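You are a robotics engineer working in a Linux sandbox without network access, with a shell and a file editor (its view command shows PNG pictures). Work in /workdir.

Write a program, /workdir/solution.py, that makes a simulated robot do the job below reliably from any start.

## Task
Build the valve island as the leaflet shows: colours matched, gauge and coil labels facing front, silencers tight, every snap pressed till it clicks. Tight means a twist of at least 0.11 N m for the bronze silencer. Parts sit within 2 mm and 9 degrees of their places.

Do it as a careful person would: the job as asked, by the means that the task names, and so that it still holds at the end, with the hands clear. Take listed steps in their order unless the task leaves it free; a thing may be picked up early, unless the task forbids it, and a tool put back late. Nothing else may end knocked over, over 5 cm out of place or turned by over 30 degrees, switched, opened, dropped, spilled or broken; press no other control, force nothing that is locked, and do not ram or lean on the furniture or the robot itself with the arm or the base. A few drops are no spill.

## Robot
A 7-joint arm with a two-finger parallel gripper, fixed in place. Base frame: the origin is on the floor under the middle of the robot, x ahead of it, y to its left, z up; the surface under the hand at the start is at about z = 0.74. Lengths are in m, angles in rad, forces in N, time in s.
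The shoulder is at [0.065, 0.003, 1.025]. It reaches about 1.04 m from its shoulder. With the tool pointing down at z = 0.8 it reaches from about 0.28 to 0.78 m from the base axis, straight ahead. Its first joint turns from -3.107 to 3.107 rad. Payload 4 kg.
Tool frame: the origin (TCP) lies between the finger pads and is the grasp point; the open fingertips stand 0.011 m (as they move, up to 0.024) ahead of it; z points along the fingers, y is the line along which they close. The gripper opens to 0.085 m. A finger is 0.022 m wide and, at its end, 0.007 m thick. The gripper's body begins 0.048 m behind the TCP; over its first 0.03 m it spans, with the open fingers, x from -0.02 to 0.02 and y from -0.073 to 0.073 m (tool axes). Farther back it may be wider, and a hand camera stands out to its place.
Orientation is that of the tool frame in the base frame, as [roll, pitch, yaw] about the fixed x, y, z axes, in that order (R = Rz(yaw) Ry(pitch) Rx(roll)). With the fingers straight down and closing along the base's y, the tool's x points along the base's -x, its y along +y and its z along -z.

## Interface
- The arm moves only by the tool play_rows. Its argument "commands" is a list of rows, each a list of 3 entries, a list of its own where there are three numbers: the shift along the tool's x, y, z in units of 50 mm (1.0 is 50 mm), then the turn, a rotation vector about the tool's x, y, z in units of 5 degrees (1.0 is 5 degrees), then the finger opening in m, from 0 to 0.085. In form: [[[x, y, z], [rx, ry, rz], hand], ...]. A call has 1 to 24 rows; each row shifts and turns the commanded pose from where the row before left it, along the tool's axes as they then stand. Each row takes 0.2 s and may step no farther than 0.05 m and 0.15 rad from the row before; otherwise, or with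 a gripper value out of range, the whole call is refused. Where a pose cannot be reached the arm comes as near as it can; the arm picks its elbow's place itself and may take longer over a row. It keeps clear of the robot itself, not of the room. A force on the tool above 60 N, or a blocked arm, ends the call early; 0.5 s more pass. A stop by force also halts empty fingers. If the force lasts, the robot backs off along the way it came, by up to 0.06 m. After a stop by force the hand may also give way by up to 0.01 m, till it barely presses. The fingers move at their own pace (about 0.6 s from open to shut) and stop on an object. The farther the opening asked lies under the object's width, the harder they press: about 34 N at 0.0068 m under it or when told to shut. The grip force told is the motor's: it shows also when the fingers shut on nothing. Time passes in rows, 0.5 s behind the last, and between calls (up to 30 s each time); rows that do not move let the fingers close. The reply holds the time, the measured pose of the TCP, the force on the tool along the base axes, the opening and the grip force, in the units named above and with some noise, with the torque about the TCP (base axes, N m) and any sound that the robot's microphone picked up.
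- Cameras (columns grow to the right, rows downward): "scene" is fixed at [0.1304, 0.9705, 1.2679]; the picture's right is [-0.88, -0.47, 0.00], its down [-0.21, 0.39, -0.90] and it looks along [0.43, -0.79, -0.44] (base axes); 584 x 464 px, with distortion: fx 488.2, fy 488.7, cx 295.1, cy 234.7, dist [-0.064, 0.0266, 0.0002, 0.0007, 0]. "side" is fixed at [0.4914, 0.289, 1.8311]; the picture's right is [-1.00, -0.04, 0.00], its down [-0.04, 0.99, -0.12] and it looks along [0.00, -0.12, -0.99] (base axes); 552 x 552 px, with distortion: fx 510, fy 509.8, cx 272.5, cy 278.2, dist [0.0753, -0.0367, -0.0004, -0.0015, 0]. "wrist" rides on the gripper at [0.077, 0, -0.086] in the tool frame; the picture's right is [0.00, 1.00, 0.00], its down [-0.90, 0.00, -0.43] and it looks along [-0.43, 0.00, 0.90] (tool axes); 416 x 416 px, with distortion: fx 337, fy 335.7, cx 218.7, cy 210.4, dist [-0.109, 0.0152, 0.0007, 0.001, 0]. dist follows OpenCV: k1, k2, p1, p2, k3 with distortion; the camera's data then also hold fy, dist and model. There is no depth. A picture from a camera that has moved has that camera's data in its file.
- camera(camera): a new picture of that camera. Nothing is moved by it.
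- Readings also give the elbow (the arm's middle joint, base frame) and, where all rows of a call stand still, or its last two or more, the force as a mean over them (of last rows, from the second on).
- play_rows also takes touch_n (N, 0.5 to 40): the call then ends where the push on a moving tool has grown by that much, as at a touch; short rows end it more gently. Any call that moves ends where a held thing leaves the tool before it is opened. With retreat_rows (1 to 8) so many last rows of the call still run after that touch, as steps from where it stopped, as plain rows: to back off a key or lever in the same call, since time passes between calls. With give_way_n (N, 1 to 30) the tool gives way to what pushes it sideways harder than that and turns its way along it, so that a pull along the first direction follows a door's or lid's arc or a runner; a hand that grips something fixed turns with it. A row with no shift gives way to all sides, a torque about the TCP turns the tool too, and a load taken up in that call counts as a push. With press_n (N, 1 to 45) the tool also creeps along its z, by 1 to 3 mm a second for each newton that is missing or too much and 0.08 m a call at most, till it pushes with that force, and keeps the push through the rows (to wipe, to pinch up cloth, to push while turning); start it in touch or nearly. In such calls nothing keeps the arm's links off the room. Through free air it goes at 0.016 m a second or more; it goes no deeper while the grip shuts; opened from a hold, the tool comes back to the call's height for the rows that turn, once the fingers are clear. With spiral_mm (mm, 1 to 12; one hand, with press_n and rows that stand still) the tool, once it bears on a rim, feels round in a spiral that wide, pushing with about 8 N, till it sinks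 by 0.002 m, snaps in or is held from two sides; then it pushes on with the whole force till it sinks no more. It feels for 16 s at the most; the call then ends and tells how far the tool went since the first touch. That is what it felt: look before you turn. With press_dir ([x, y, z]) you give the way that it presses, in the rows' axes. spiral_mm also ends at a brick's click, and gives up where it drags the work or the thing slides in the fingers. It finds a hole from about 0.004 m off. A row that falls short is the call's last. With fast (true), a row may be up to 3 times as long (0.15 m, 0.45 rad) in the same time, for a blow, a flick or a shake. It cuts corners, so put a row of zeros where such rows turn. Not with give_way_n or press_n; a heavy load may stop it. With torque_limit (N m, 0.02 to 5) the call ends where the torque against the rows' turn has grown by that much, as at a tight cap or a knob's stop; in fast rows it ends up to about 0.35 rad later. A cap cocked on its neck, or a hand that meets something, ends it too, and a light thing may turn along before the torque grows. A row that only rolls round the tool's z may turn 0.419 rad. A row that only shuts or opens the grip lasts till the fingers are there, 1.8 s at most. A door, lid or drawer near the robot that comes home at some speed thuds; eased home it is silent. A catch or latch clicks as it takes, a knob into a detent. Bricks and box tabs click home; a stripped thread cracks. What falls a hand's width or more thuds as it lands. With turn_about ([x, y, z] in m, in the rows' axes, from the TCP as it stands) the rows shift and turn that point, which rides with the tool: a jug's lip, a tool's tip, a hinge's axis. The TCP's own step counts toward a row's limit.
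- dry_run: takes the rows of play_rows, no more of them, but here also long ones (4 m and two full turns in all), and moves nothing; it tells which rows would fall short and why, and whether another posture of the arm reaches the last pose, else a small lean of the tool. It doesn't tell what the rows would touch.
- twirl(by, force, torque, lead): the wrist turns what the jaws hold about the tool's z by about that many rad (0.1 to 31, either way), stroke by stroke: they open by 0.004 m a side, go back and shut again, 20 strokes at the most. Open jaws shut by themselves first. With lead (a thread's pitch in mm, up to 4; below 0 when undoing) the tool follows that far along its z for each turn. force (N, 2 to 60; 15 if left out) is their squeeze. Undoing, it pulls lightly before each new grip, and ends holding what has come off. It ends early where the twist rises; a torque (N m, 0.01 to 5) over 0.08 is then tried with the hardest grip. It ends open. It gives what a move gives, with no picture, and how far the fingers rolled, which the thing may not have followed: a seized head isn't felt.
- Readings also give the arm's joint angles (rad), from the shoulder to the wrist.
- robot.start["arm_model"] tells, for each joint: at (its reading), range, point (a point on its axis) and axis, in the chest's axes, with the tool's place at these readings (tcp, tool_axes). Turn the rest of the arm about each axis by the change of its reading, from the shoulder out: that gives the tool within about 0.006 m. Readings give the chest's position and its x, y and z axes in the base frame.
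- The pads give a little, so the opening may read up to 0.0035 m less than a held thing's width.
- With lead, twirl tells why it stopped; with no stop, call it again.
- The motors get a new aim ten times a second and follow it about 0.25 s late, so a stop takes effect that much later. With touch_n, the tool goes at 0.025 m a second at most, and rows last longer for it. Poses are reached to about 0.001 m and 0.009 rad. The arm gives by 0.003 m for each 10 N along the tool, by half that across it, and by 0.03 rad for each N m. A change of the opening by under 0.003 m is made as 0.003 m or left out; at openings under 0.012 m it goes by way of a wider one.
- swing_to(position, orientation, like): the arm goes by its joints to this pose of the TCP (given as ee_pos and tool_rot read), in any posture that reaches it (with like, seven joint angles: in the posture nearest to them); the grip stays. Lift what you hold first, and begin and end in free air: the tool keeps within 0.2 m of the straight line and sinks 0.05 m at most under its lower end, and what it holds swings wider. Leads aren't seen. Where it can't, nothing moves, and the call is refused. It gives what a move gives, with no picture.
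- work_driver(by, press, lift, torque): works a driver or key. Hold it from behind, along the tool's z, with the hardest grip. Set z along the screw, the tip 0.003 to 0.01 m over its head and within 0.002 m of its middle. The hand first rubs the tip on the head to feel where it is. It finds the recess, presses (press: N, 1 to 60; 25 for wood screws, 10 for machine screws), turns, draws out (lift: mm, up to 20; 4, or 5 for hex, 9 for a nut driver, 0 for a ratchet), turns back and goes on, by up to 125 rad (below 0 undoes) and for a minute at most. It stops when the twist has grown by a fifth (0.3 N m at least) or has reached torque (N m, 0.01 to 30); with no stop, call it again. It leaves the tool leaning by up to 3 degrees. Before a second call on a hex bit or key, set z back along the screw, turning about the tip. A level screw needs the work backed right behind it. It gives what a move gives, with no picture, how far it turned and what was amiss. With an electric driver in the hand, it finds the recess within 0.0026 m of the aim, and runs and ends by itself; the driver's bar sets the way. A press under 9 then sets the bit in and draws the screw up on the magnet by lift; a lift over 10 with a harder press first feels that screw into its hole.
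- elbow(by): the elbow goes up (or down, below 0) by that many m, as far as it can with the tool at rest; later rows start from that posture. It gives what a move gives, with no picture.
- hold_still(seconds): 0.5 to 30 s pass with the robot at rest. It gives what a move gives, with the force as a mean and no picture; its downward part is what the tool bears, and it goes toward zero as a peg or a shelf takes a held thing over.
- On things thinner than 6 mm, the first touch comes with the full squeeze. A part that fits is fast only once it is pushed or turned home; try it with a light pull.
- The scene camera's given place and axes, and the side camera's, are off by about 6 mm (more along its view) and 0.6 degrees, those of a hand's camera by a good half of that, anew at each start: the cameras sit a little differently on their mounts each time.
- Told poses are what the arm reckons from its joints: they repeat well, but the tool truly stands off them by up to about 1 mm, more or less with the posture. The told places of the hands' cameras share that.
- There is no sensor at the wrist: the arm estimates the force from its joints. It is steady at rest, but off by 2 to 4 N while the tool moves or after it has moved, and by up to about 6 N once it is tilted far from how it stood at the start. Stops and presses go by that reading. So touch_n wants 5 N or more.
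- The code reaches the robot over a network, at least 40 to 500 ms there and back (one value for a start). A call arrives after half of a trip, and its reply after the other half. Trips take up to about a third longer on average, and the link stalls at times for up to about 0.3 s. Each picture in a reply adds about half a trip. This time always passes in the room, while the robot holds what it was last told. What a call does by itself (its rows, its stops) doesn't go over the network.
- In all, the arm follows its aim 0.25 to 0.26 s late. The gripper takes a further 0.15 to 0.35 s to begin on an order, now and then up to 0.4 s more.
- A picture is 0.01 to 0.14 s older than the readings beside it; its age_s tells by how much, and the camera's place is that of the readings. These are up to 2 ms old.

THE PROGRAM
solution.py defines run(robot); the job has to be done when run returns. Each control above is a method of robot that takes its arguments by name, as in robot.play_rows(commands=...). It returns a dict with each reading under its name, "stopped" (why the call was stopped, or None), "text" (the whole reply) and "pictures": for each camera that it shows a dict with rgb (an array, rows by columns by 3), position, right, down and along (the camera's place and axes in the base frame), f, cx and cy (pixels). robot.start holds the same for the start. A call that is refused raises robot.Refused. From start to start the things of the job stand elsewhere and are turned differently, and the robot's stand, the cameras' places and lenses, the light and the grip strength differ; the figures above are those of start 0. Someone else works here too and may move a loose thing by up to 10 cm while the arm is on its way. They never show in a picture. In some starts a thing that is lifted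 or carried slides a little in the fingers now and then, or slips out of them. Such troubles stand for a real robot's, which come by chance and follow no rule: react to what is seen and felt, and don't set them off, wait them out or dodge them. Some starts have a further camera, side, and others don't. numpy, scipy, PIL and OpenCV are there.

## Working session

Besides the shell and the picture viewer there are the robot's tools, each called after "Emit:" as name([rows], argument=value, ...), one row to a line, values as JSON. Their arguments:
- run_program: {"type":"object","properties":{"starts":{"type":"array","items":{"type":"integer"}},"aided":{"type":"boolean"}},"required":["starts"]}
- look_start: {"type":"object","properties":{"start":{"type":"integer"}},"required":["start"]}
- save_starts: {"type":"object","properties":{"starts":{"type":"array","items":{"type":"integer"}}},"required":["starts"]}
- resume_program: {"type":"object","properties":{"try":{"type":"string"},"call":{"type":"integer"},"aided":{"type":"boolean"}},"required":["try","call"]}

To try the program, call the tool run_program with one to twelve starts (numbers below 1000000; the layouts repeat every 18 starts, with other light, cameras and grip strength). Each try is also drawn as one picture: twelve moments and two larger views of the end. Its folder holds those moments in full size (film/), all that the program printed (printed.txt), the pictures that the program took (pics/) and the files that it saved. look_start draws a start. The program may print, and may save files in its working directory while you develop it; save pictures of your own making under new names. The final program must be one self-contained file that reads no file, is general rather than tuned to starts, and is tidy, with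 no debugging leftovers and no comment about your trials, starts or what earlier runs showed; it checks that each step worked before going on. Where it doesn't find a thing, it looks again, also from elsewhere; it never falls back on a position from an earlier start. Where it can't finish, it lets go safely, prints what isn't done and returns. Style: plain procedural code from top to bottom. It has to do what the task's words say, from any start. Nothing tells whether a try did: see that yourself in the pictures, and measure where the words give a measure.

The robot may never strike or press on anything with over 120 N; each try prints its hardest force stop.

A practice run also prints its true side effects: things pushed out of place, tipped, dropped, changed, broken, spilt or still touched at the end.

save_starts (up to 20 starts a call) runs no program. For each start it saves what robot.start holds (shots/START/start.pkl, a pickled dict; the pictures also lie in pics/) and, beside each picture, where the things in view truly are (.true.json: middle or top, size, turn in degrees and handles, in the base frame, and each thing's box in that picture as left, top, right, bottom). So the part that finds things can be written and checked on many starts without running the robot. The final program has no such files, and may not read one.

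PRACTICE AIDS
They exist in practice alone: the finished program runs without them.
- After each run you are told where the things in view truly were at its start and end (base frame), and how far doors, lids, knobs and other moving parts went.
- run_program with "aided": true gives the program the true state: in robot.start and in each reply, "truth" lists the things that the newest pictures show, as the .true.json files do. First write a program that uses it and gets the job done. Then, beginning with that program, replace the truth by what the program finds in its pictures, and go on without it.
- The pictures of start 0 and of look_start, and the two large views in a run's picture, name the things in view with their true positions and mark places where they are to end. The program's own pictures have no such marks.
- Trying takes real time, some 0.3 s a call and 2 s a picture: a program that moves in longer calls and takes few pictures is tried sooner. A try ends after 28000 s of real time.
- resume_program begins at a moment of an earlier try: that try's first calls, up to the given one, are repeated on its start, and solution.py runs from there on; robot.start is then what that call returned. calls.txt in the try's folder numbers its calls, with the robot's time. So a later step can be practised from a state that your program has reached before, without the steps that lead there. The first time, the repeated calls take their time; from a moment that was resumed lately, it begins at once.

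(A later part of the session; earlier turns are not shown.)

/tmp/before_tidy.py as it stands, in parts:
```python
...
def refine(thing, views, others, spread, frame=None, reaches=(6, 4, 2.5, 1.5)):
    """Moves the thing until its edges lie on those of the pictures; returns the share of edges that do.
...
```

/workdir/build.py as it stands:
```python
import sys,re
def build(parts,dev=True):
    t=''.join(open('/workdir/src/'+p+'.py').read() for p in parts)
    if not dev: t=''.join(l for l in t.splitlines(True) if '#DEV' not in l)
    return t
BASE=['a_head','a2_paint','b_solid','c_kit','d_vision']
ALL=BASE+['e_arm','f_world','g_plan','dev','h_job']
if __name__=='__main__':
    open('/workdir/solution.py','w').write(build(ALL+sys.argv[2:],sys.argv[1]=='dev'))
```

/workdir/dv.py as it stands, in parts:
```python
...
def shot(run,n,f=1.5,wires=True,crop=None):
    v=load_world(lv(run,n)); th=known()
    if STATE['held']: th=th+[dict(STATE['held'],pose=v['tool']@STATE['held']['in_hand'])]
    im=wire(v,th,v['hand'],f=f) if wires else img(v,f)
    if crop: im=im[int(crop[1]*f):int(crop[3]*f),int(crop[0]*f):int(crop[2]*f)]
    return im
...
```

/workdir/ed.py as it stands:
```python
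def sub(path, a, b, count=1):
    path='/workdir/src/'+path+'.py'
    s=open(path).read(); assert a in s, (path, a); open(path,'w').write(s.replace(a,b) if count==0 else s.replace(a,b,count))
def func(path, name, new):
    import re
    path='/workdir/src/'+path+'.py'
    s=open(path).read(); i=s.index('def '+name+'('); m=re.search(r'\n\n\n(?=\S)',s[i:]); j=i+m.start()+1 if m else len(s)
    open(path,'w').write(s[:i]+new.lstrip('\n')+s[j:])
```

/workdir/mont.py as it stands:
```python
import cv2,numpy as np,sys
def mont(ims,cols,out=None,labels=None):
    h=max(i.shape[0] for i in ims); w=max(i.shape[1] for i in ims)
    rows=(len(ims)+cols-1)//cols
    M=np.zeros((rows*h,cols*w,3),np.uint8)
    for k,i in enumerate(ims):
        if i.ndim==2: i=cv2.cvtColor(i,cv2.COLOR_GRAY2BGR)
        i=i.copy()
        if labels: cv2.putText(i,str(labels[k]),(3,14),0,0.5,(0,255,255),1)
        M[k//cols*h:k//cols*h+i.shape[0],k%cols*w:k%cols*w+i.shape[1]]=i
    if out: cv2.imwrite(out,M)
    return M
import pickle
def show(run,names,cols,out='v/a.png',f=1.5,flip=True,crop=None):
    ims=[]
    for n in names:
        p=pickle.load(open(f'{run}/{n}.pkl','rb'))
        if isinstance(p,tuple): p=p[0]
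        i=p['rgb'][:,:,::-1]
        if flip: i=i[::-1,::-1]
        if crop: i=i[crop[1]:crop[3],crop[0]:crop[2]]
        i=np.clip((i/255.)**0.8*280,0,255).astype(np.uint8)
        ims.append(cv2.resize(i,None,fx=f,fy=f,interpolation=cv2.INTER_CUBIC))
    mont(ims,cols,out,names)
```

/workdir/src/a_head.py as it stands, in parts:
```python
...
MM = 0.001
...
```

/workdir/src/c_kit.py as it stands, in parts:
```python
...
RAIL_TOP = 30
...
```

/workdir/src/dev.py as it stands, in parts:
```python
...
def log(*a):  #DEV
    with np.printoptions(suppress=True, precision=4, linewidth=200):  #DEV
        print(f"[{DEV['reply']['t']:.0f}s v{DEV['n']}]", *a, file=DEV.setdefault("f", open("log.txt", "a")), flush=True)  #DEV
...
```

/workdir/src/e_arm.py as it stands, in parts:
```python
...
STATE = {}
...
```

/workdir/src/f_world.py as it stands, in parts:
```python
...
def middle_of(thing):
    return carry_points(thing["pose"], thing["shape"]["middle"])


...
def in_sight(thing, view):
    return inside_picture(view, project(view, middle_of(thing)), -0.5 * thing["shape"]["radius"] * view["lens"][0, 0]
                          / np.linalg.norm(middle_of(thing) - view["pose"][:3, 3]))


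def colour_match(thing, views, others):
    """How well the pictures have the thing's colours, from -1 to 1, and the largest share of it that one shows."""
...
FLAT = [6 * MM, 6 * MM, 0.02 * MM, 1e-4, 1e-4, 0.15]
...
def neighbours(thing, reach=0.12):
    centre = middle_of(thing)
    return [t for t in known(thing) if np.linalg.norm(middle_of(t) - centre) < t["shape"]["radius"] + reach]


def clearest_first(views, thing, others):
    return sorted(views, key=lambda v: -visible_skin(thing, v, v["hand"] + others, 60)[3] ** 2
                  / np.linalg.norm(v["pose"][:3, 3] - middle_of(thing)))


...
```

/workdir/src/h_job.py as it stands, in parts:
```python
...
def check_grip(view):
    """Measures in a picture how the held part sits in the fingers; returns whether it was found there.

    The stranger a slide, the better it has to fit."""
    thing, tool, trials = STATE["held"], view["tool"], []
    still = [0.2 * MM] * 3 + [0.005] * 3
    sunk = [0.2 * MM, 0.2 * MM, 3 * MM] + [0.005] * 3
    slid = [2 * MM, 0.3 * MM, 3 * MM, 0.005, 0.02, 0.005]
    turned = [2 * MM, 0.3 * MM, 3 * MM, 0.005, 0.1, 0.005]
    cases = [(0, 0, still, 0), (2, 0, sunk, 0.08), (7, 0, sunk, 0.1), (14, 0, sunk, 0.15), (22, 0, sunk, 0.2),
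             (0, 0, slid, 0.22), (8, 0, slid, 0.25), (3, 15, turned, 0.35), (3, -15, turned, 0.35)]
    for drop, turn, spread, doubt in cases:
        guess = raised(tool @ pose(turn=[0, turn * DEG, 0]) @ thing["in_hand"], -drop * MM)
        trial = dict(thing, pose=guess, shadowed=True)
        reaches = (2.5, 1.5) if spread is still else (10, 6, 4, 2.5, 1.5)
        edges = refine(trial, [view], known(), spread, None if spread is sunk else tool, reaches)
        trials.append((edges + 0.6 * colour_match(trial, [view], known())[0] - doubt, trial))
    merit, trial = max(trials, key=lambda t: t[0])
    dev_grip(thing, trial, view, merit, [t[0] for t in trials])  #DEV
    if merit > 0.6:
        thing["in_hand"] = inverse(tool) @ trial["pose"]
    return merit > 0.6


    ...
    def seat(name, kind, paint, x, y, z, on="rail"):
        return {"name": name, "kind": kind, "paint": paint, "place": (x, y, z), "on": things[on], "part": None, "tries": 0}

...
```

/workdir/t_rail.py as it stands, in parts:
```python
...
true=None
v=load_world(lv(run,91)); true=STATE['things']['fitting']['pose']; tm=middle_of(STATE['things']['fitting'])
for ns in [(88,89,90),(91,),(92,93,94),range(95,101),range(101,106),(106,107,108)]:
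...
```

```bash
cd /workdir && sed -n '/== push-in/,$p' runs/026_start662607/log.txt | grep -v "eased" | cut -c1-200 | head -30; echo; grep -n -B12 -A25 "pop" runs/026_start20002/log.txt | cut -c1-190 | head -70; echo; sed -n '/== back silencer/,/== front/p' runs/026_start20010/log.txt | grep -v "eased\|  down\| shut" | cut -c1-190 | head -60
```

```text
[1012s v71] == push-in fitting
[1012s v71]   plan fitting [ 0.7385 -0.2623  0.7492] cost 7.4 w18 tip [ 0.  0. 12.] h32 l45 o30 -> home h-105 l-45 o30
[1018s v72]   plan fitting [ 0.7392 -0.2617  0.7492] cost 7.2 w18 tip [ 0.  0. 12.] h33 l45 o30 -> home h-105 l-45 o30
[1026s v72]     down [-0.9  0.6 -0.3] F [-3.  0.  2.] w 30.1 0.0  
[1028s v72]     shut [-1.   0.7 -0.3] F [-3.  0.  2.] w 18.7 38.4  
[1038s v72] DROP fitting [135.5395 -23.7747  42.3263]
[1043s v72] TROUBLE push-in fitting it slipped out of the fingers 
[1047s v72] == push-in fitting
[1118s v86] TROUBLE push-in fitting it was not found 
[1122s v86] == push-in fitting
[1189s v100]   found fitting [0.5625 0.0114 0.777 ] up [-0.1   1.   -0.01] yaw -13 e/c/s 0.61 0.76 1.00
[1189s v100]   plan fitting [0.5625 0.0114 0.777 ] cost 103.9 w18 tip [-1. -2. 15.] h30 l15 o44 -> (array([ 0.52, -0.14,  0.75]), array([-0.1,  1. , -0. ])) h11 l15 o44
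[1198s v101]   lost fitting [0.5609 0.0107 0.777 ] e/c/s 0.48 0.97 1.00
[1270s v115] TROUBLE push-in fitting it was not found 
[1273s v115] == push-in fitting
[1342s v129] TROUBLE push-in fitting it was not found 
[1345s v129] == push-in fitting
[1414s v143] TROUBLE push-in fitting it was not found 
[1418s v143] == push-in fitting
[1487s v157] TROUBLE push-in fitting it was not found 
[1492s v157] END ['push-in fitting']

173-[471s v43]   check e/c/s 0.82 0.80 0.87 [ 0.4  0.5 -0.2] [ 0.  -0.9 -0.1]
174-[471s v43] == red cap
175-[471s v43]   plan red cap [ 0.7254 -0.1129  0.7473] cost 0.8 w17 tip [ 0. -0.  2.] h-16 l0 o29 -> home h30 l-0 o26
176-[476s v44]   plan red cap [ 0.7254 -0.1129  0.7473] cost 0.8 w17 tip [ 0. -0.  2.] h-15 l-0 o29 -> home h30 l-0 o26
177-[482s v44]     down [-0.3 -0.4 -0.4] F [ 0.  2. -0.] w 28.8 0.1  
178-[484s v44]     shut [-0.2 -0.5  0.1] F [1. 2. 0.] w 16.8 31.2  
179-[494s v45]   grip 1.32 [-1.4 -0.   2.9] [ 0.  -0.3  0. ] w 0.0168 [ 1.03  1.16  1.14  1.01 -0.2   1.32  1.29  0.86  1.21]
180-[494s v45]   aim 0.69 [ 0.2687  0.0437 -0.0002]
181-[494s v45] MISS red cap [ 1.8634 -2.2899  0.    ]
182-[500s v45]     before [-0.3  0.2 11.6] F [1. 2. 1.] w 16.8 31.2  
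183-[502s v45]     touch [0.2 1.  5.8] F [1. 2. 2.] w 16.8 31.5  stop
184-[504s v45]     bears [0.5 0.9 5.4] F [0. 1. 7.] w 16.8 31.7  
185:[510s v45]    . pop, snap stopped in row 6: it sank and bears again, or is held from two sides; the commanded pose is now the measured one w 0.0168 [0.5699, 0.2942, 0.8516]
186-[510s v45]     spiral [-4.2  3.9 -0.1] F [ 1. -0.  1.] w 16.8 31.1 {'the tool went since the first touch': [-0.0048, 0.003, -0.0056]} stop
187-[512s v46]   grip 1.46 [-0.1 -0.  -0.1] [-0.  0. -0.] w 0.0168 [ 1.46  1.38  1.36  0.46 -0.2   1.24  1.34  0.28  1.24]
188-[512s v46]   fed [-3.9  3.8 -0.1] tilt 1.0 limit 7.5
189-[513s v46]     eased  F [ 0. -0.  3.] w 16.8 31.1  
190-[520s v47]   check e/c/s 0.84 1.01 1.00 [-0.2  0.1  1. ] [-0.  -0.   0.4]
191-[520s v47] == red valve
192-[520s v47]   plan red valve [0.5849 0.292  0.7998] cost 8.1 w28 tip [ 0. 16. 15.] h0 l0 o33 -> home h0 l0 o33
193-[525s v48]   plan red valve [0.5849 0.292  0.7998] cost 8.0 w28 tip [ 0. 16. 15.] h0 l0 o33 -> home h0 l0 o33
194-[531s v48]     down [ 0.6 -0.3  0.6] F [ 0.  3. -1.] w 33.2 0.0  
195-[533s v48]     shut [0.5 0.2 0.7] F [-0.  2.  1.] w 28.0 35.1  
196-[535s v48]     pull [ 0.1  0.2 10. ] F [ 0.  1. -2.] w 28.0 34.1  
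197-[539s v49]   grip 0.99 [-0.7 -0.1 -0.4] [-0.4  0.2 -0.1] w 0.028 [0.99 0.98 0.97 0.19 0.06 0.83 0.12 0.13 0.68]
198-[539s v49]   aim 0.75 [ 0.4313 -0.1626 -0.0001]
199-[549s v49]     before [ 0.2 -0.  12. ] F [ 2.  0. -2.] w 28.0 34.2  
200-[551s v49]     touch [-0.6 -0.   0.6] F [-1.  0.  0.] w 28.0 34.1  stop
201-[552s v49]     bears [-0.5  0.2  0.4] F [-3. -1.  6.] w 28.0 34.3  
202-[552s v49]   fed [-0.5  0.1  0.4] tilt 0.0 limit 5.0
203-[554s v49]    . snap  w 0.028 [0.6014, 0.2918, 0.8083]
204-[554s v49]     press 24  F [-4. -1. 24.] w 28.0 34.0  
205-[556s v49]     eased  F [-4. -1.  4.] w 28.0 34.4  
206-[563s v50]   check e/c/s 0.82 0.87 0.66 [0.3 0.1 0.6] [-0.2 -0.1  0.1]
207-[563s v50] == yellow cap
208-[563s v50]   plan yellow cap [0.5027 0.3158 0.7473] cost 0.8 w17 tip [ 0. -0.  2.] h31 l0 o29 -> home h30 l-0 o26
209-[570s v51]   plan yellow cap [0.5027 0.3159 0.7473] cost 0.8 w17 tip [ 0. -0.  2.] h30 l0 o29 -> home h30 l-0 o26
210-[576s v51]     down [ 0.1  0.3 -0.8] F [ 0.  1. -0.] w 29.3 0.0  

[790s v57] == back silencer
[790s v57]   plan silencer 2 [0.7644 0.3698 0.7805] cost 2.0 w20 tip [ 0.  5. 21.] h21 l30 o32 -> home h30 l30 o32
[795s v58]   plan silencer 2 [0.7647 0.3702 0.7805] cost 1.9 w20 tip [ 0.  5. 21.] h22 l30 o32 -> home h30 l30 o32
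[809s v59]   grip 1.17 [-0. -0. -0.] [0.1 0.  0. ] w 0.0199 [1.17 1.09 1.07 1.03 0.99 1.   0.95 0.06 0.74]
[809s v59]   aim 0.99 [-0.2785 -0.1369  0.0003]
[809s v59] MISS back silencer [-1.587   2.8102  0.    ]
[813s v59]     before [-0.1 -0.3 12.2] F [ 2. -1.  1.] w 19.9 24.1  
[815s v59]     touch [ 1.1 -0.3  8.1] F [ 0. -0.  2.] w 19.9 24.9  stop
[817s v59]     bears [ 1.3 -0.3  8. ] F [-1. -2.  7.] w 19.9 24.7  
[827s v59]    .  stopped in row 6: it sank and bears again, or is held from two sides; the commanded pose is now the measured one w 0.0199 [0.6523, 0.3424, 0.8174]
[827s v59]     spiral [ 1.6 -2.9  5.5] F [2. 1. 0.] w 19.9 25.0 {'the tool went since the first touch': [0.0006, -0.0027, -0.0026]} stop
[828s v60]   grip 1.06 [-11.5  -0.    3.5] [ -0.  -15.5  -0. ] w 0.0199 [1.03 0.94 0.92 0.88 0.84 0.88 0.81 0.38 1.06]
[828s v60]   fed [-9.1 -8.9 -2.7] tilt 15.0 limit 8.0
[832s v60]     pull [0.8 0.4 8.9] F [ 2.  1. -2.] w 19.9 24.3  
[832s v60]   detour
[844s v61]   grip 1.15 [0.2 0.  0.2] [0.  0.1 0. ] w 0.0199 [1.15 1.09 1.07 0.92 0.82 0.86 0.76 0.92 0.05]
[844s v61]   aim 0.85 [ 0.2998 -0.3168 -0.    ]
[853s v61]     before [ 0.5  0.3 12.4] F [ 0.  1. -0.] w 19.9 24.3  
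[855s v61]     touch [-0.5  0.5 -2.2] F [-0.  2.  4.] w 19.9 25.1  
[857s v61]     bears [-0.4  0.3 -2.3] F [-1.  2.  8.] w 19.9 24.9  
[857s v61]   fed [-0.1  0.4 -2.3] tilt 0.4 limit 6.65
[866s v62]   not seated:
[866s v62]   check e/c/s 0.09 -0.44 1.00 [1.5 0.1 0.2] [-1.2  5.3  0.2]
[866s v62]   detour
[874s v63]   not seated:
[874s v63]   check e/c/s 0.14 -0.33 1.00 [ 1.3 -0.3 -0.2] [-4.2 10.3 -0.3]
[880s v64]   not seated:
[880s v64]   check e/c/s 0.27 0.25 0.96 [-3.  -1.  -6.9] [ 1.5 -1.1  0. ]
[880s v64] TROUBLE back silencer it is not in its seat 
[882s v64] == back silencer
[901s v67]   found silencer 2 [0.636  0.3442 0.7797] up [0.05 1.   0.01] yaw -78 e/c/s 0.79 1.09 1.00
[901s v67]   plan silencer 2 [0.636  0.3442 0.7797] cost 102.3 w20 tip [-1. -7. 13.] h30 l0 o39 -> (array([0.49, 0.24, 0.75]), array([0.1, 1. , 0. ])) h29 l0 o39
[911s v68]   plan silencer 2 [0.6357 0.3441 0.7797] cost 102.1 w20 tip [-1. -7. 13.] h30 l0 o39 -> (array([0.49, 0.24, 0.75]), array([0.1, 1. , 0. ])) h29 l0 o39
[928s v69]   grip 0.64 [ 0.1 -0.2  0.1] [ 0.  -0.  -0.1] w 0.0231 [0.64 0.58 0.48 0.38 0.25 0.45 0.26 0.1  0.38]
[938s v69]     set down [ 0.4  0.4 -0.1] F [-1. -0.  4.] w 23.1 29.5  
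[941s v69]   plan silencer 2 [0.4765 0.2401 0.7498] cost 11.6 w20 tip [ 0.  6. 29.] h11 l-1 o32 -> (array([0.49, 0.23, 0.75]), array([ 0., -1.,  0.])) h-45 l-0 o32
[949s v70]   plan silencer 2 [0.4758 0.2397 0.7498] cost 11.5 w20 tip [ 0.  6. 29.] h25 l-1 o32 -> (array([0.49, 0.23, 0.75]), array([ 0., -1.,  0.])) h-45 l-0 o32
[955s v71]   plan silencer 2 [0.4758 0.2393 0.7498] cost 11.5 w20 tip [ 0.  6. 29.] h25 l-1 o32 -> (array([0.49, 0.23, 0.75]), array([ 0., -1.,  0.])) h-45 l-0 o32
[968s v71]    .  stopped in row 3: the held thing left the tool; the commanded pose is now the measured one w 0.0105 [0.4634, 0.2343, 0.8411]
[968s v71] TROUBLE back silencer it slipped out of the fingers 
[970s v71] == front silencer
[1221s v79] == back silencer
[1221s v79]   plan silencer 1 [0.7646 0.43   0.7805] cost 2.0 w20 tip [ 0.  5. 21.] h25 l30 o32 -> home h30 l30 o32
[1226s v80]   plan silencer 1 [0.7649 0.4303 0.7805] cost 1.9 w20 tip [ 0.  5. 21.] h25 l30 o32 -> home h30 l30 o32
[1240s v81]   grip 1.09 [-0. -0.  0.] [0.1 0.  0.1] w 0.0199 [1.09 1.04 1.04 1.02 1.   0.96 0.98 0.05 0.85]
[1240s v81]   aim 0.96 [-0.116  -0.1901  0.0001]
[1250s v81]     before [-0.4 -0.1 11.6] F [ 0.  0. -1.] w 19.5 26.5  
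[1252s v81]     touch [0.4 0.2 5.2] F [0. 0. 2.] w 19.5 27.9  stop
[1254s v81]     bears [0.3 0.2 5.2] F [-2. -1.  7.] w 19.5 28.2  
[1254s v81]   fed [0.4 0.1 5.2] tilt 0.2 limit 6.65
[1263s v82]   check e/c/s 0.66 1.11 1.00 [-0.1 -0.2  6.2] [-0.6  0.4  0. ]
[1338s v82]     twirl [ 0.3 -0.2 -2.6] F [ 0. -0.  1.] w 29.6 0.1 {'fingers rolled': 15.359, 'strokes': 6} 
[1391s v82]    .  the twist at the wrist rose to the torque asked for w 0.0296 [0.6586, 0.3461, 0.8188]
[1391s v82]     twirl [-0.2 -0.1 -4.5] F [ 1. -1. -0.] w 29.6 0.2 {'fingers rolled': 8.936, 'strokes': 5} stop
[1396s v83]   check e/c/s 0.60 0.88 1.00 [ 0.1  0.7 -1.5] [-6.7 -1.2  1.3]
[1396s v83] == gauge
[1396s v83]   plan gauge [ 0.7649 -0.0292  0.7805] cost 2.5 w40 tip [ 0.  2. 22.] h-0 l15 o52 -> home h0 l15 o47
[1404s v84]   plan gauge [ 0.765  -0.0297  0.7805] cost 2.3 w40 tip [ 0.  2. 22.] h0 l15 o52 -> home h0 l15 o47
[1419s v85]   grip 1.49 [-0.2 -0.   0.1] [-0.  -0.3  0. ] w 0.0399 [1.49 1.38 1.36 1.3  0.16 1.23 1.2  0.37 1.15]
[1419s v85]   aim 0.67 [-0.1322  0.3822  0.0002]
```

```bash
cd /workdir && python -c "
from dv import *
a='/workdir/runs/026_start20010';b='/workdir/runs/026_start662607'
ims=[shot(a,n,2.2,True,(110,130,330,350)) for n in (59,60,61)]+[shot(a,62,1.163,True)]+[shot(b,n,2.2,True,(110,100,330,320)) for n in (73,74,75,101)]
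ims=[cv2.resize(i,(484,484)) for i in ims]
mont(ims,4,'/workdir/v/a.png',[59,60,61,62,73,74,75,101])"
```

```text
(no output)
```

View /workdir/v/a.png

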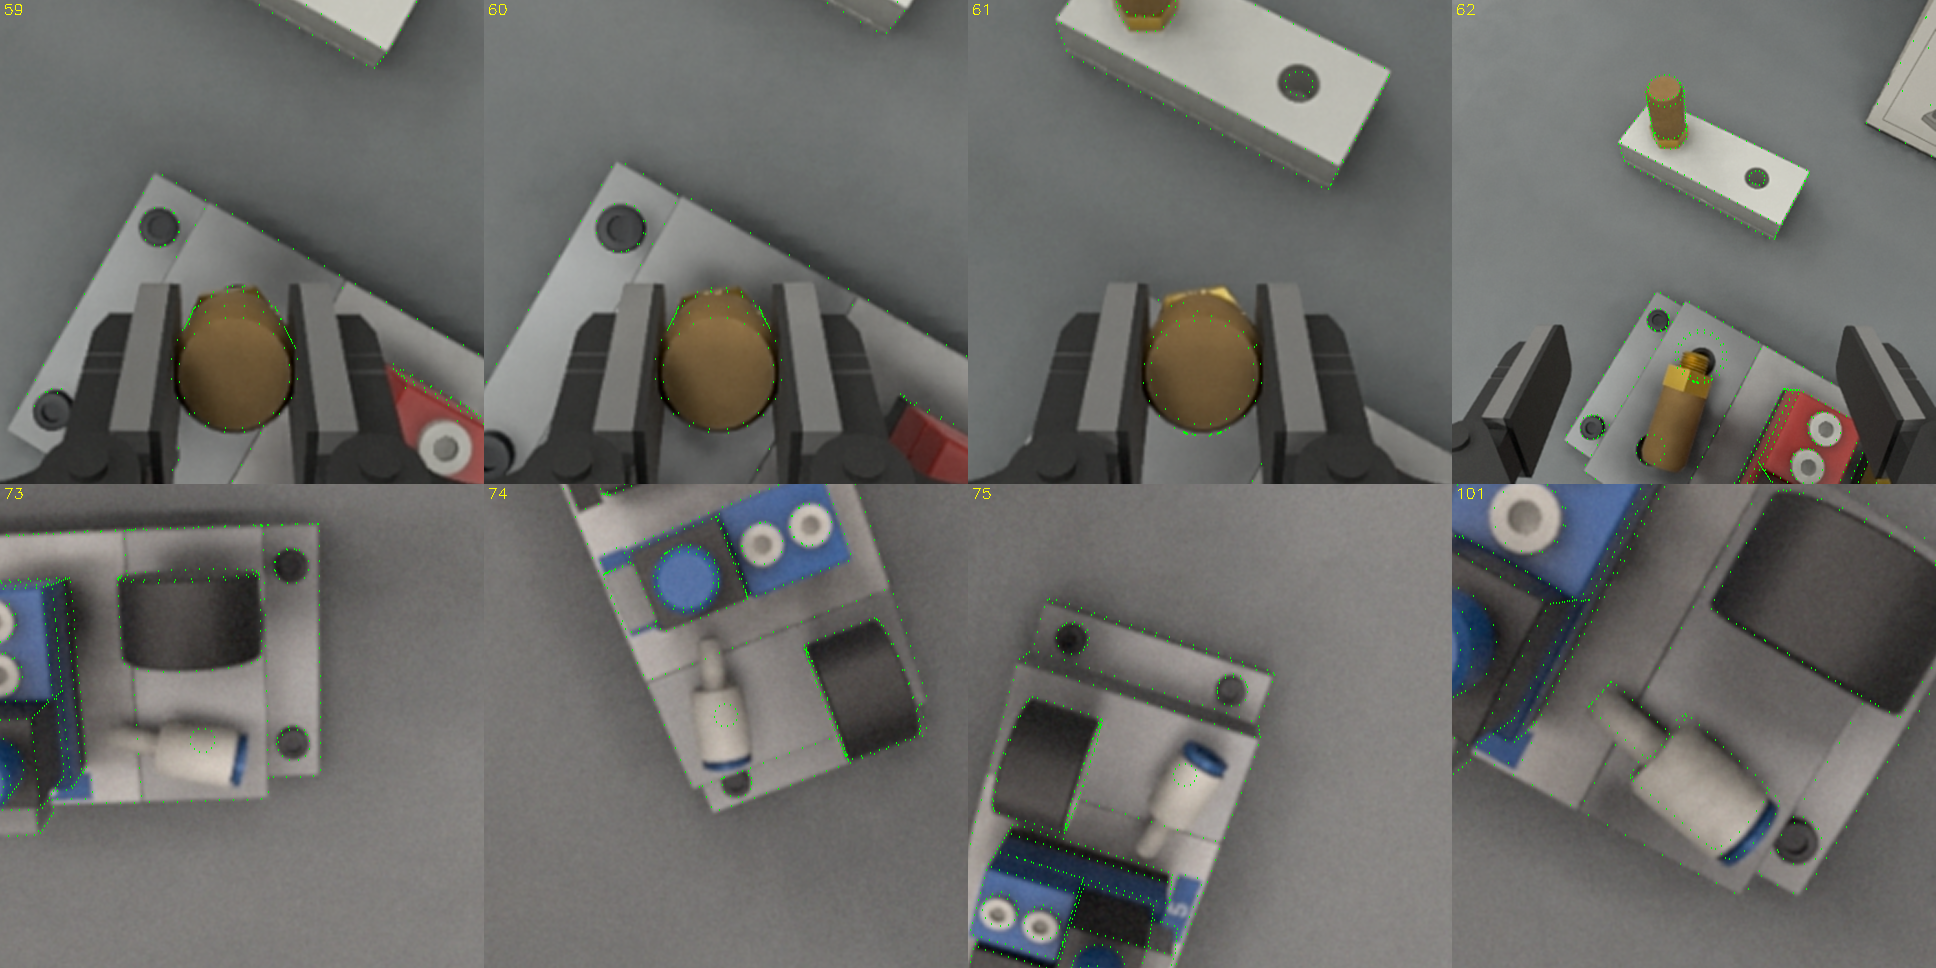

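```bash
cd /workdir && cat > t_gs.py <<'EOF'
import glob,re,numpy as np
n=0;rows=[]
for f in sorted(glob.glob('runs/0[12]*/log.txt')):
    L=open(f).read().splitlines(); seat=''
    for i,l in enumerate(L):
        if '== ' in l: seat=l.split('== ')[1]
        m=re.search(r'v(\d+)\]\s+grip (\S+) \[(.*?)\] \[(.*?)\] w \S+ \[(.*?)\]',l)
        if not m: continue
        a=np.array(m[5].split(),float)
        if len(a)!=9: continue
        n+=1
        s=np.array(m[3].split(),float);t=np.array(m[4].split(),float)
        if a.argmax()>=5 or np.abs(s).max()>4:
            nxt=[k for k in L[i+1:i+9] if re.search('touch|fed|spiral \[|TROUBLE|set down|snap',k)][:3]
            nx=' | '.join(re.sub(r'\s+',' ',re.sub(r'^\[.*?\]\s+','',k).split(' F ')[0])[:34] for k in nxt)
            rows.append(f"{f[5:-8]:16s} v{m[1]:3s} {seat[:18]:18s} case{a.argmax()} best {a.max():.2f} still {a[0]:.2f} sunk {a[1:5].max():.2f} s{s} ty {t[1]:.0f} {'(post)' if 'spiral [' in L[i-1] else ''} -> {nx}")
print(n,len(rows)); print('\n'.join(rows))
EOF
python t_gs.py | cut -c1-230 | tail -75
```

```text
1367 65
014_start33      v42  coil on the yellow case5 best 1.15 still 1.00 sunk 0.90 s[-1.5  0.2  1. ] ty -1  -> touch [-0.8 0.2 -0.9]
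014_start33      v57  back silencer      case1 best 0.98 still 0.88 sunk 0.98 s[-1.2  0.1  4.7] ty -0  -> touch [0.4 0.5 6.2]
014_start33      v65  push-in fitting    case5 best -0.18 still -0.26 sunk -0.31 s[1.3 0.1 2. ] ty -0  -> set down [-0.3 0. 0.4]
014_start33      v74  gauge              case6 best 1.20 still 0.34 sunk 0.92 s[-5.5  0.2 17.5] ty -1  -> touch [-0.8 -0.4 0.1] | . snap w 0.0367 [0.6527, -0.0955, 
014_start39      v68  gauge              case5 best 1.37 still 1.29 sunk 1.35 s[-0.8  0.1  1.2] ty -0  -> touch [ 0. -0. 16.2] | spiral [-2.7 -1.9 0.6] | . snap w 0.0396 [0.6058, 0.1035, 0
014_start47      v46  yellow cap         case5 best 1.33 still 1.29 sunk 1.26 s[-0.7  0.1  0.1] ty -0  -> touch [-0.4 0.1 1.6] | . snap w 0.0167 [0.571, 0.246, 0.8
014_start47      v70  gauge              case5 best 1.37 still 1.15 sunk 1.29 s[-1.   0.1  1.2] ty -1  -> touch [ 0.4 0.3 15.7] | spiral [-2.9 -0.7 0.5] | . snap w 0.04 [0.6054, 0.054, 0.81
015_start26      v34  coil on the green  case5 best 1.15 still 1.06 sunk 1.06 s[-1.4  0.   1.7] ty -0  -> touch [-0.3 -0.2 -1.1]
015_start26      v37  coil on the blue v case5 best 1.12 still 1.08 sunk 1.00 s[-1.7  0.   2. ] ty -0  -> touch [-0.8 0.1 -1.4]
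015_start27      v60  push-in fitting    case5 best 1.03 still 0.95 sunk 0.85 s[-0.9  0.4  1.5] ty 3  -> touch [-0.4 0.3 11.6]
015_start28      v63  push-in fitting    case5 best 0.98 still 0.73 sunk 0.69 s[-0.7  0.2  1.5] ty 2  -> touch [-0.3 -0.4 16.6]
015_start28      v67  gauge              case5 best 1.37 still 1.12 sunk 1.36 s[-0.9 -0.   1.4] ty -0  -> touch [-0.3 0.5 15.8] | spiral [-3.4 -0.8 0.4] | . snap w 0.0395 [0.6054, 0.054, 0.
015_start31      v68  gauge              case5 best 1.36 still 1.33 sunk 1.25 s[-0.9  0.1  1. ] ty -0  -> touch [ 0. 0.1 15.8] | spiral [-3.1 -1.6 0.6] | . snap w 0.0396 [0.6056, -0.0461, 
016_start57      v38  coil on the blue v case5 best 1.15 still 1.10 sunk 1.01 s[-1.5 -0.1  1.2] ty -0  -> touch [-0.5 0.4 -1. ]
016_start66      v20  red valve          case1 best 1.11 still 0.94 sunk 1.11 s[-1.5  0.   4.2] ty -0  -> set down [ 0.4 0.6 -0.1]
016_start71      v67  push-in fitting    case5 best 0.29 still 0.21 sunk 0.28 s[-2.1 -0.   1. ] ty 1  -> set down [ 0.3 0.6 -0.1]
017_start72      v78  push-in fitting    case5 best 0.07 still -0.09 sunk -0.08 s[ 1.8 -0.3 -3. ] ty -0  -> set down [ 1.1 0.8 -0.5]
017_start74      v19  red valve          case5 best 1.04 still 0.87 sunk 0.86 s[-1.3  0.2  3.2] ty 4  -> touch [0.4 0.2 1.3] | . snap w 0.028 [0.6444, 0.1919, 0.
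017_start74      v73  push-in fitting    case5 best 0.34 still 0.27 sunk 0.21 s[-1.9  0.   2. ] ty -1  -> set down [ 1. 0.3 -1.1]
017_start78      v35  blue valve         case5 best 1.07 still 0.91 sunk 0.87 s[-0.2  0.2  1.7] ty 4  -> touch [ 0.4 -0.2 1.4] | . snap w 0.028 [0.6022, 0.0578, 0.
017_start78      v40  coil on the red va case5 best 1.25 still 0.96 sunk 0.84 s[-4.5 -0.   7.3] ty 3  -> set down [0.4 0.1 0.8]
017_start78      v91  red cap            case5 best 1.38 still 1.24 sunk 1.16 s[-1.7  0.1  1.6] ty -0  -> set down [-0.1 -0.3 -1.7] | TROUBLE red cap the fingers did no
017_start83      v73  push-in fitting    case8 best 0.63 still 0.56 sunk 0.48 s[ 2.5  0.2 -1.9] ty 13  -> touch [-0.2 0. 17.6] | spiral [-2.6 4.4 7.3]
018_start90      v49  green cap          case5 best 1.10 still 0.98 sunk 1.08 s[ 0.6  0.1 -0.4] ty 2  -> set down [ 0.2 0.6 -0.3]
018_start96      v60  green cap          case5 best 1.27 still 1.16 sunk 1.21 s[-1.8  0.2  1.6] ty -0  -> set down [ 0.4 0.2 -1.3]
018_start99      v48  green cap          case5 best 1.31 still 1.30 sunk 1.30 s[-1.5  0.2  1.2] ty -0  -> set down [ 0.2 -0.2 -1.3]
018_start99      v55  blue cap           case5 best 1.41 still 0.55 sunk 1.00 s[-2.6  0.1  1.4] ty -0  -> set down [ 0.4 0.5 -2.1]
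019_start108     v65  push-in fitting    case5 best 0.93 still 0.71 sunk 0.72 s[ 0.2 -0.1 -2.6] ty 0  -> touch [ 0.1 -0.7 14. ]
019_start115     v75  push-in fitting    case5 best 0.22 still 0.21 sunk 0.18 s[-1.8  0.3  0.7] ty 0  -> set down [ 1.1 -0.2 -0.1]
019_start119     v19  yellow valve       case1 best 0.97 still 0.37 sunk 0.97 s[-0.2 -0.2  4.1] ty 0  -> touch [-0.1 0.4 3.4] | . snap w 0.0641 [0.5846, 0.2476, 0
019_start119     v27  blue valve         case5 best 0.97 still 0.71 sunk 0.67 s[-2.1  0.   5.5] ty 8  -> touch [-0.6 -0.1 0.8] | . snap w 0.0281 [0.6042, 0.1087, 0
019_start119     v42  red cap            case5 best 1.28 still 0.54 sunk 1.15 s[-1.6 -0.  -0.5] ty -0  -> touch [-0.4 0.1 0.7] | . snap w 0.0168 [0.5712, 0.2932, 0
020_start126     v25                     case6 best 0.15 still -0.12 sunk 0.13 s[-5.3 -0.2  3.1] ty 0  -> set down [ 0.6 -0.1 -0.1]
021_start1009    v42  coil on the green  case5 best 1.22 still 0.80 sunk 0.70 s[-6.6  0.1  8.8] ty 4  -> set down [ 0.2 -0.1 7.4]
021_start2018    v26  green valve        case5 best 1.00 still 0.97 sunk 0.86 s[-1.5  0.2  1.7] ty 4  -> touch [-0. 0.3 1.8]
021_start3030    v70  push-in fitting    case5 best 0.30 still 0.28 sunk 0.23 s[ 2.3  0.3 -2.5] ty 0  -> set down [ 0.4 -0.5 -0.3]
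021_start4040    v37  coil on the blue v case5 best 1.10 still 1.07 sunk 0.98 s[-1.4  0.   1.2] ty -0  -> touch [-0.4 -0.3 -1. ]
021_start6058    v68  gauge              case5 best 1.31 still 1.28 sunk 1.20 s[-0.3  0.1 -0.1] ty -1  -> touch [ 0.7 0.2 16.8] | . snap w 0.0396 [0.6071, 0.0541, 0
021_start9088    v21  yellow valve       case5 best 1.08 still 1.05 sunk 0.89 s[-1.2  0.3  0.2] ty -4  -> set down [-0.1 -0.4 1.2]
024_start20012   v20  red valve          case5 best 1.03 still 0.99 sunk 0.92 s[-1.1  0.1  2.1] ty 5  -> touch [ 0.1 -0.4 6.2]
024_start662607  v41  coil on the green  case5 best 1.13 still 1.11 sunk 0.99 s[-1.1  0.5  0.8] ty -0  -> touch [-0.2 -0.4 -0.8]
024_start662607  v53  green cap          case5 best 1.15 still 1.11 sunk 1.09 s[-0.6  0.3  0.5] ty -0  -> touch [-0.3 0.3 0.8] | . snap w 0.0167 [0.5714, 0.1486, 0
024_start662607  v83  gauge              case5 best 1.26 still 1.19 sunk 1.23 s[-0.5  0.5  0.7] ty -1  -> touch [-0.7 -0.1 14.8] | . snap w 0.0396 [0.6071, 0.003, 0.
025_start20000   v60  blue cap           case6 best 1.42 still 1.32 sunk 1.20 s[-2.1 -0.   2.3] ty 0 (post) -> fed [-3.9 2.2 -2.1] tilt 1.1 limit
025_start20004   v59  blue cap           case6 best 1.40 still 1.33 sunk 1.25 s[-1.8 -0.   2.1] ty 0 (post) -> fed [-3. 2.7 -2. ] tilt 0.9 limit 
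025_start20012   v48  red cap            case6 best 1.35 still 1.24 sunk 1.16 s[-2.2  0.1  2.8] ty 0 (post) -> fed [-3.7 -2.8 -2.4] tilt 0.5 limi
025_start20012   v56  green cap          case6 best 1.37 still 1.18 sunk 1.10 s[-2.3  0.   2.9] ty -0 (post) -> fed [-3.2 -2.1 -2.8] tilt 0.5 limi
025_start20015   v22  yellow valve       case5 best 1.07 still 0.54 sunk 0.23 s[-15.4  -0.5  15.2] ty 1  -> set down [ 0.3 -0.2 -0. ]
025_start20015   v61  blue cap           case6 best 1.35 still 1.25 sunk 1.17 s[-1.8 -0.   1.9] ty 0 (post) -> fed [ 0.1 2.5 -1.3] tilt 0.5 limit
025_start20015   v81  push-in fitting    case8 best 0.56 still 0.36 sunk 0.40 s[-2.5 -0.1 -1.2] ty 13 (post) -> set down [ 0.1 -0.1 2.7] | TROUBLE push-in fitting it had shi
025_start20015   v82  push-in fitting    case8 best 0.51 still 0.34 sunk 0.41 s[-1.1 -0.  -2. ] ty 9  -> set down [ 0.1 -0.1 2.7] | TROUBLE push-in fitting it had shi
025_start662607  v50  green cap          case6 best 1.27 still 1.24 sunk 1.16 s[-2.3  0.   2.8] ty 0 (post) -> fed [-4.4 -1.3 -2.7] tilt 0.6 limi
025_start662607  v68  push-in fitting    case5 best 1.01 still 0.98 sunk 0.98 s[-0.6  0.4  2.1] ty -0  -> touch [ 0. -0.2 15.2] | spiral [2.6 3.5 1.5]
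026_start20001   v50  red cap            case6 best 1.34 still 1.16 sunk 1.17 s[-1.9  0.   2. ] ty -0 (post) -> fed [-2.5 1.6 -1.7] tilt 1.0 limit
026_start20001   v82  push-in fitting    case5 best 0.96 still 0.67 sunk 0.71 s[ 0.6  0.  -3.2] ty 0  -> touch [-0.4 0.6 19. ] | spiral [-4.8 -0.7 7.6]
026_start20002   v45  red cap            case5 best 1.32 still 1.03 sunk 1.16 s[-1.4 -0.   2.9] ty -0  -> touch [0.2 1. 5.8] | . pop, snap stopped in row 6: it s | spiral [-4.2 3.9 -0.1]
026_start20002   v59  blue cap           case6 best 1.41 still 1.35 sunk 1.27 s[-2.2  0.   2.4] ty 0 (post) -> fed [-3.7 -1.9 -2.3] tilt 1.0 limi
026_start20002   v82  push-in fitting    case5 best 0.91 still 0.36 sunk 0.09 s[-0.9 -0.4 -2.5] ty 0 (post) -> fed [-7.3 -3.9 16.9] tilt 0.7 limi | touch [-0. -0.1 12. ] | fed [-0. -0.3 10.6] tilt 0.2 limit
026_start20006   v54  coil on the red va case5 best 1.04 still 0.52 sunk 0.54 s[-12.3   0.1  14. ] ty 2  -> set down [-0.8 1.7 -0.6]
026_start20010   v60  back silencer      case8 best 1.06 still 1.03 sunk 0.94 s[-11.5  -0.    3.5] ty -16 (post) -> fed [-9.1 -8.9 -2.7] tilt 15.0 lim | touch [-0.5 0.5 -2.2]
026_start20010   v77  front silencer     case5 best 1.16 still 1.01 sunk 1.05 s[-1.6 -0.2 -2.6] ty 1 (post) -> fed [ 2. -0. 5.] tilt 0.4 limit 6.
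026_start20015   v65  blue cap           case6 best 1.40 still 1.38 sunk 1.30 s[-1.8 -0.   1.9] ty 0 (post) -> fed [-0.2 2.6 -1.5] tilt 0.6 limit
026_start662607  v34  coil on the yellow case5 best 1.12 still 0.94 sunk 0.86 s[-1.4  0.5  1.1] ty -0  -> touch [-0.5 0.2 32.3] | fed [-0.3 0.4 6.6] tilt 0.1 limit 
026_start662607  v47  yellow cap         case5 best 1.24 still 1.09 sunk 0.99 s[-0.9  0.5  0.8] ty -0  -> touch [0.2 0.6 6.2] | . snap stopped in row 6: it sank a | spiral [ 1.7 -1.6 -0.5]
026_start662607  v56  blue cap           case5 best 1.34 still 1.33 sunk 1.27 s[-0.6  0.5  0.8] ty -0  -> touch [-0.2 0.1 0.8] | fed [ 0.1 -0. 0.6] tilt 0.1 limit  | . snap w 0.0167 [0.5706, 0.0567, 0/workdir/t_gs.py:14: SyntaxWarning: invalid escape sequence '\['
  nxt=[k for k in L[i+1:i+9] if re.search('touch|fed|spiral \[|TROUBLE|set down|snap',k)][:3]
```

```bash
cd /workdir && python - <<'EOF'
from ed import *
sub('h_job','''    for drop, turn, spread, doubt in cases:
        guess =''','''    for drop, turn, spread, doubt in cases:
        if turn and max(t[0] for t in trials) > 0.9:
            break
        guess =''')
sub('h_job','''    The stranger a slide, the better it has to fit."""''','''    The stranger a slide, the better it has to fit, and a turn is tried only where no slide fits well."""''')
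EOF
grep -n "shadowed" src/*.py; sed -e "s/025_start20015/026_start662607/; s/lv(run,91)/lv(run,101)/; s/for ns in .*/for ns in [(73,74,75),range(76,82),range(82,87),(87,88,89),range(90,96),range(96,101),(101,),(102,103,104)]:/" t_rail.py > t_rail2.py; python t_rail2.py
```

```text
src/b_solid.py:109:        normal[hit] = 0 if thing.get("shadowed") else s["normals"][face] @ turn.T
src/f_world.py:232:    others = [dict(t, shadowed=in_shadow) for t in neighbours(trial)]
src/h_job.py:228:        trial = dict(thing, pose=guess, shadowed=True)
[73, 74, 75]
   true  [(1.41, 0.42, 0.99, 1.0, 0, 3, 2), (1.41, 0.42, 0.99, 1.0, 0, 3, 2), (1.39, 0.43, 0.97, 1.0, 0, 3, 2)]
   false [(1.2, 0.23, 0.96, 1.0, 0, 8, 13), (0.95, 0.15, 0.8, 1.0, 0, 11, 144), (0.82, 0.17, 0.66, 1.0, 0, 10, 164)]
   at truth 0.32 0.9
[76, 77, 78, 79, 80, 81]
   true  []
   false [(1.07, 0.3, 0.77, 0.98, 0, 40, 86), (0.76, 0.27, 0.49, 0.96, 0, 258, 157), (0.68, 0.25, 0.43, 0.82, 0, 286, 25)]
   at truth 0.35 0.8
[82, 83, 84, 85, 86]
   true  []
   false [(1.07, 0.28, 0.79, 1.0, 0, 15, 169), (0.97, 0.35, 0.62, 0.94, 0, 31, 113), (0.89, 0.22, 0.67, 1.0, 0, 9, 95), (0.82, 0.16, 0.65, 1.0, 0, 12, 143)]
   at truth 0.52 0.8
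[87, 88, 89]
   true  [(1.37, 0.4, 0.97, 1.0, 0, 3, 0), (1.37, 0.4, 0.97, 1.0, 0, 3, 0)]
   false [(1.15, 0.25, 0.9, 1.0, 0, 12, 19), (1.14, 0.25, 0.89, 1.0, 0, 12, 20), (1.06, 0.22, 0.83, 1.0, 0, 9, 144), (0.98, 0.19, 0.79, 1.0, 0, 10, 146)]
   at truth 0.33 0.93
[90, 91, 92, 93, 94, 95]
   true  []
   false [(0.6, 0.27, 0.33, 1.0, 0, 33, 85)]
   at truth 0.4 0.73
[96, 97, 98, 99, 100]
   true  [(1.37, 0.61, 0.76, 1.0, 0, 0, 0)]
   false [(0.91, 0.33, 0.58, 0.94, 0, 31, 113), (0.84, 0.24, 0.6, 1.0, 0, 7, 79)]
   at truth 0.63 0.79
[101]
   true  [(1.6, 0.64, 0.96, 1.0, 0, 2, 6), (1.58, 0.63, 0.95, 1.0, 0, 2, 6)]
   false [(1.17, 0.47, 0.7, 1.0, 0, 13, 177), (0.84, 0.17, 0.66, 0.97, 0, 28, 74), (0.75, 0.16, 0.59, 1.0, 0, 18, 129), (0.3, 0.34, -0.04, 1.0, 0, 20, 156)]
   at truth 0.48 0.97
[102, 103, 104]
   true  [(1.43, 0.46, 0.97, 1.0, 0, 2, 2), (1.41, 0.46, 0.95, 1.0, 0, 3, 2)]
   false [(1.08, 0.22, 0.86, 1.0, 0, 10, 11), (1.0, 0.18, 0.82, 1.0, 0, 11, 152), (0.96, 0.16, 0.79, 1.0, 0, 10, 147), (0.81, 0.2, 0.62, 1.0, 0, 11, 154)]
   at truth 0.32 0.9
```

```bash
cd /workdir && python - <<'EOF'
from ed import *
func('f_world','assess','''
def assess(thing, at, views, spread=FLAT):
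    """Fits the thing to the pictures from a first pose, and rates the fit by edges and colours.

    A white part that has fallen throws its shadow on the things round it, and on the bright rail it shows less."""
    trial, pale = dict(thing, pose=at), thing["fallen"] and thing["paint"] == "white"
    others = [dict(t, shadowed=pale) for t in neighbours(trial)]
    views = [v for v in views if in_sight(trial, v)]
    if len(views) > 3:
        views = clearest_first(views, trial, others)[:3]
    trial["edges"] = refine(trial, views, others, spread, reaches=(5, 3, 1.5) if spread is FLAT else (10, 6, 3, 1.5))
    trial["colours"], trial["seen"] = colour_match(trial, views, others)
    if pale and middle_of(trial)[2] > STATE["bench"] + RAIL_TOP * MM:
        trial.update(edges=trial["edges"] + 0.12, colours=trial["colours"] + 0.2)
    trial["merit"] = trial["edges"] + trial["colours"]
    return trial
''')
EOF
python t_rail2.py | cut -c1-150; python t_rail.py | cut -c1-150;  python build.py dev x_miss x_gauge && python -c "import solution"
```

```text
[73, 74, 75]
   true  [(1.43, 0.54, 0.89, 1.0, 0, 3, 2), (1.43, 0.54, 0.89, 1.0, 0, 3, 2), (1.41, 0.55, 0.87, 1.0, 0, 3, 2)]
   false [(1.22, 0.35, 0.86, 1.0, 0, 8, 13), (0.97, 0.27, 0.7, 1.0, 0, 11, 144), (0.84, 0.29, 0.56, 1.0, 0, 10, 164)]
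   at truth 0.44 0.8
[76, 77, 78, 79, 80, 81]
   true  []
   false [(1.09, 0.42, 0.67, 0.98, 0, 40, 86), (0.78, 0.39, 0.39, 0.96, 0, 258, 157), (0.7, 0.37, 0.33, 0.82, 0, 286, 25)]
   at truth 0.47 0.7
[82, 83, 84, 85, 86]
   true  []
   false [(1.09, 0.4, 0.69, 1.0, 0, 15, 169), (0.99, 0.47, 0.52, 0.94, 0, 31, 113), (0.91, 0.34, 0.57, 1.0, 0, 9, 95), (0.84, 0.28, 0.55, 1.0, 0, 12, 
   at truth 0.64 0.7
[87, 88, 89]
   true  [(1.39, 0.52, 0.87, 1.0, 0, 3, 0), (1.39, 0.52, 0.87, 1.0, 0, 3, 0)]
   false [(1.17, 0.37, 0.8, 1.0, 0, 12, 19), (1.16, 0.37, 0.79, 1.0, 0, 12, 20), (1.08, 0.34, 0.73, 1.0, 0, 9, 144), (1.0, 0.31, 0.69, 1.0, 0, 10, 146
   at truth 0.45 0.83
[90, 91, 92, 93, 94, 95]
   true  []
   false [(0.62, 0.39, 0.23, 1.0, 0, 33, 85)]
   at truth 0.52 0.63
[96, 97, 98, 99, 100]
   true  [(1.39, 0.73, 0.66, 1.0, 0, 0, 0)]
   false [(0.93, 0.45, 0.48, 0.94, 0, 31, 113), (0.86, 0.36, 0.5, 1.0, 0, 7, 79)]
   at truth 0.75 0.69
[101]
   true  [(1.62, 0.76, 0.86, 1.0, 0, 2, 6), (1.6, 0.75, 0.85, 1.0, 0, 2, 6)]
   false [(1.19, 0.59, 0.6, 1.0, 0, 13, 177), (0.86, 0.29, 0.56, 0.97, 0, 28, 74), (0.77, 0.28, 0.49, 1.0, 0, 18, 129), (0.32, 0.46, -0.14, 1.0, 0, 20
   at truth 0.6 0.87
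[102, 103, 104]
   true  [(1.45, 0.58, 0.87, 1.0, 0, 2, 2), (1.43, 0.58, 0.85, 1.0, 0, 3, 2)]
   false [(1.1, 0.34, 0.76, 1.0, 0, 10, 11), (1.02, 0.3, 0.72, 1.0, 0, 11, 152), (0.98, 0.28, 0.69, 1.0, 0, 10, 147), (0.83, 0.32, 0.52, 1.0, 0, 11, 1
   at truth 0.44 0.8
[88, 89, 90]
   true  [(1.41, 0.72, 0.69, 1.0, 0, 0, 0), (1.39, 0.74, 0.65, 1.0, 0, 0, 0)]
   false [(0.74, 0.34, 0.4, 1.0, 0, 27, 28), (0.4, 0.28, 0.12, 1.0, 0, 45, 124), (0.29, 0.26, 0.03, 1.0, 0, 39, 76)]
   at truth 0.73 0.72
[91]
   true  [(1.2, 0.75, 0.45, 0.97, 0, 0, 3)]
   false [(1.19, 0.39, 0.8, 0.63, 0, 33, 99), (1.05, 0.42, 0.62, 0.94, 0, 37, 75), (0.91, 0.37, 0.54, 0.9, 0, 36, 69), (0.85, 0.33, 0.52, 0.88, 0, 48,
   at truth 0.71 0.46
[92, 93, 94]
   true  [(1.34, 0.7, 0.64, 1.0, 0, 0, 0)]
   false [(0.86, 0.3, 0.56, 1.0, 0, 19, 112), (0.84, 0.29, 0.55, 1.0, 0, 19, 66), (0.8, 0.37, 0.44, 1.0, 0, 28, 159), (0.8, 0.34, 0.46, 1.0, 0, 11, 12
   at truth 0.68 0.68
[95, 96, 97, 98, 99, 100]
   true  [(1.24, 0.51, 0.72, 1.0, 1, 3, 4)]
   false [(1.34, 0.43, 0.91, 1.0, 0, 33, 88), (1.02, 0.35, 0.67, 1.0, 0, 33, 37), (0.96, 0.36, 0.6, 1.0, 0, 32, 162), (0.93, 0.38, 0.55, 1.0, 0, 13, 8
   at truth 0.54 0.67
[101, 102, 103, 104, 105]
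   true  [(1.32, 0.76, 0.56, 1.0, 0, 0, 0), (1.23, 0.68, 0.55, 1.0, 0, 0, 0)]
   false [(1.33, 0.47, 0.86, 1.0, 0, 30, 141), (0.67, 0.46, 0.21, 1.0, 0, 33, 74), (-0.07, 0.5, -0.57, 0.98, 0, 18, 101)]
   at truth 0.75 0.54
[106, 107, 108]
   true  [(1.33, 0.69, 0.64, 1.0, 0, 0, 1), (1.32, 0.71, 0.61, 1.0, 0, 0, 1)]
   false [(0.96, 0.42, 0.54, 0.95, 0, 137, 142), (0.75, 0.35, 0.4, 1.0, 0, 28, 160)]
   at truth 0.67 0.67
```

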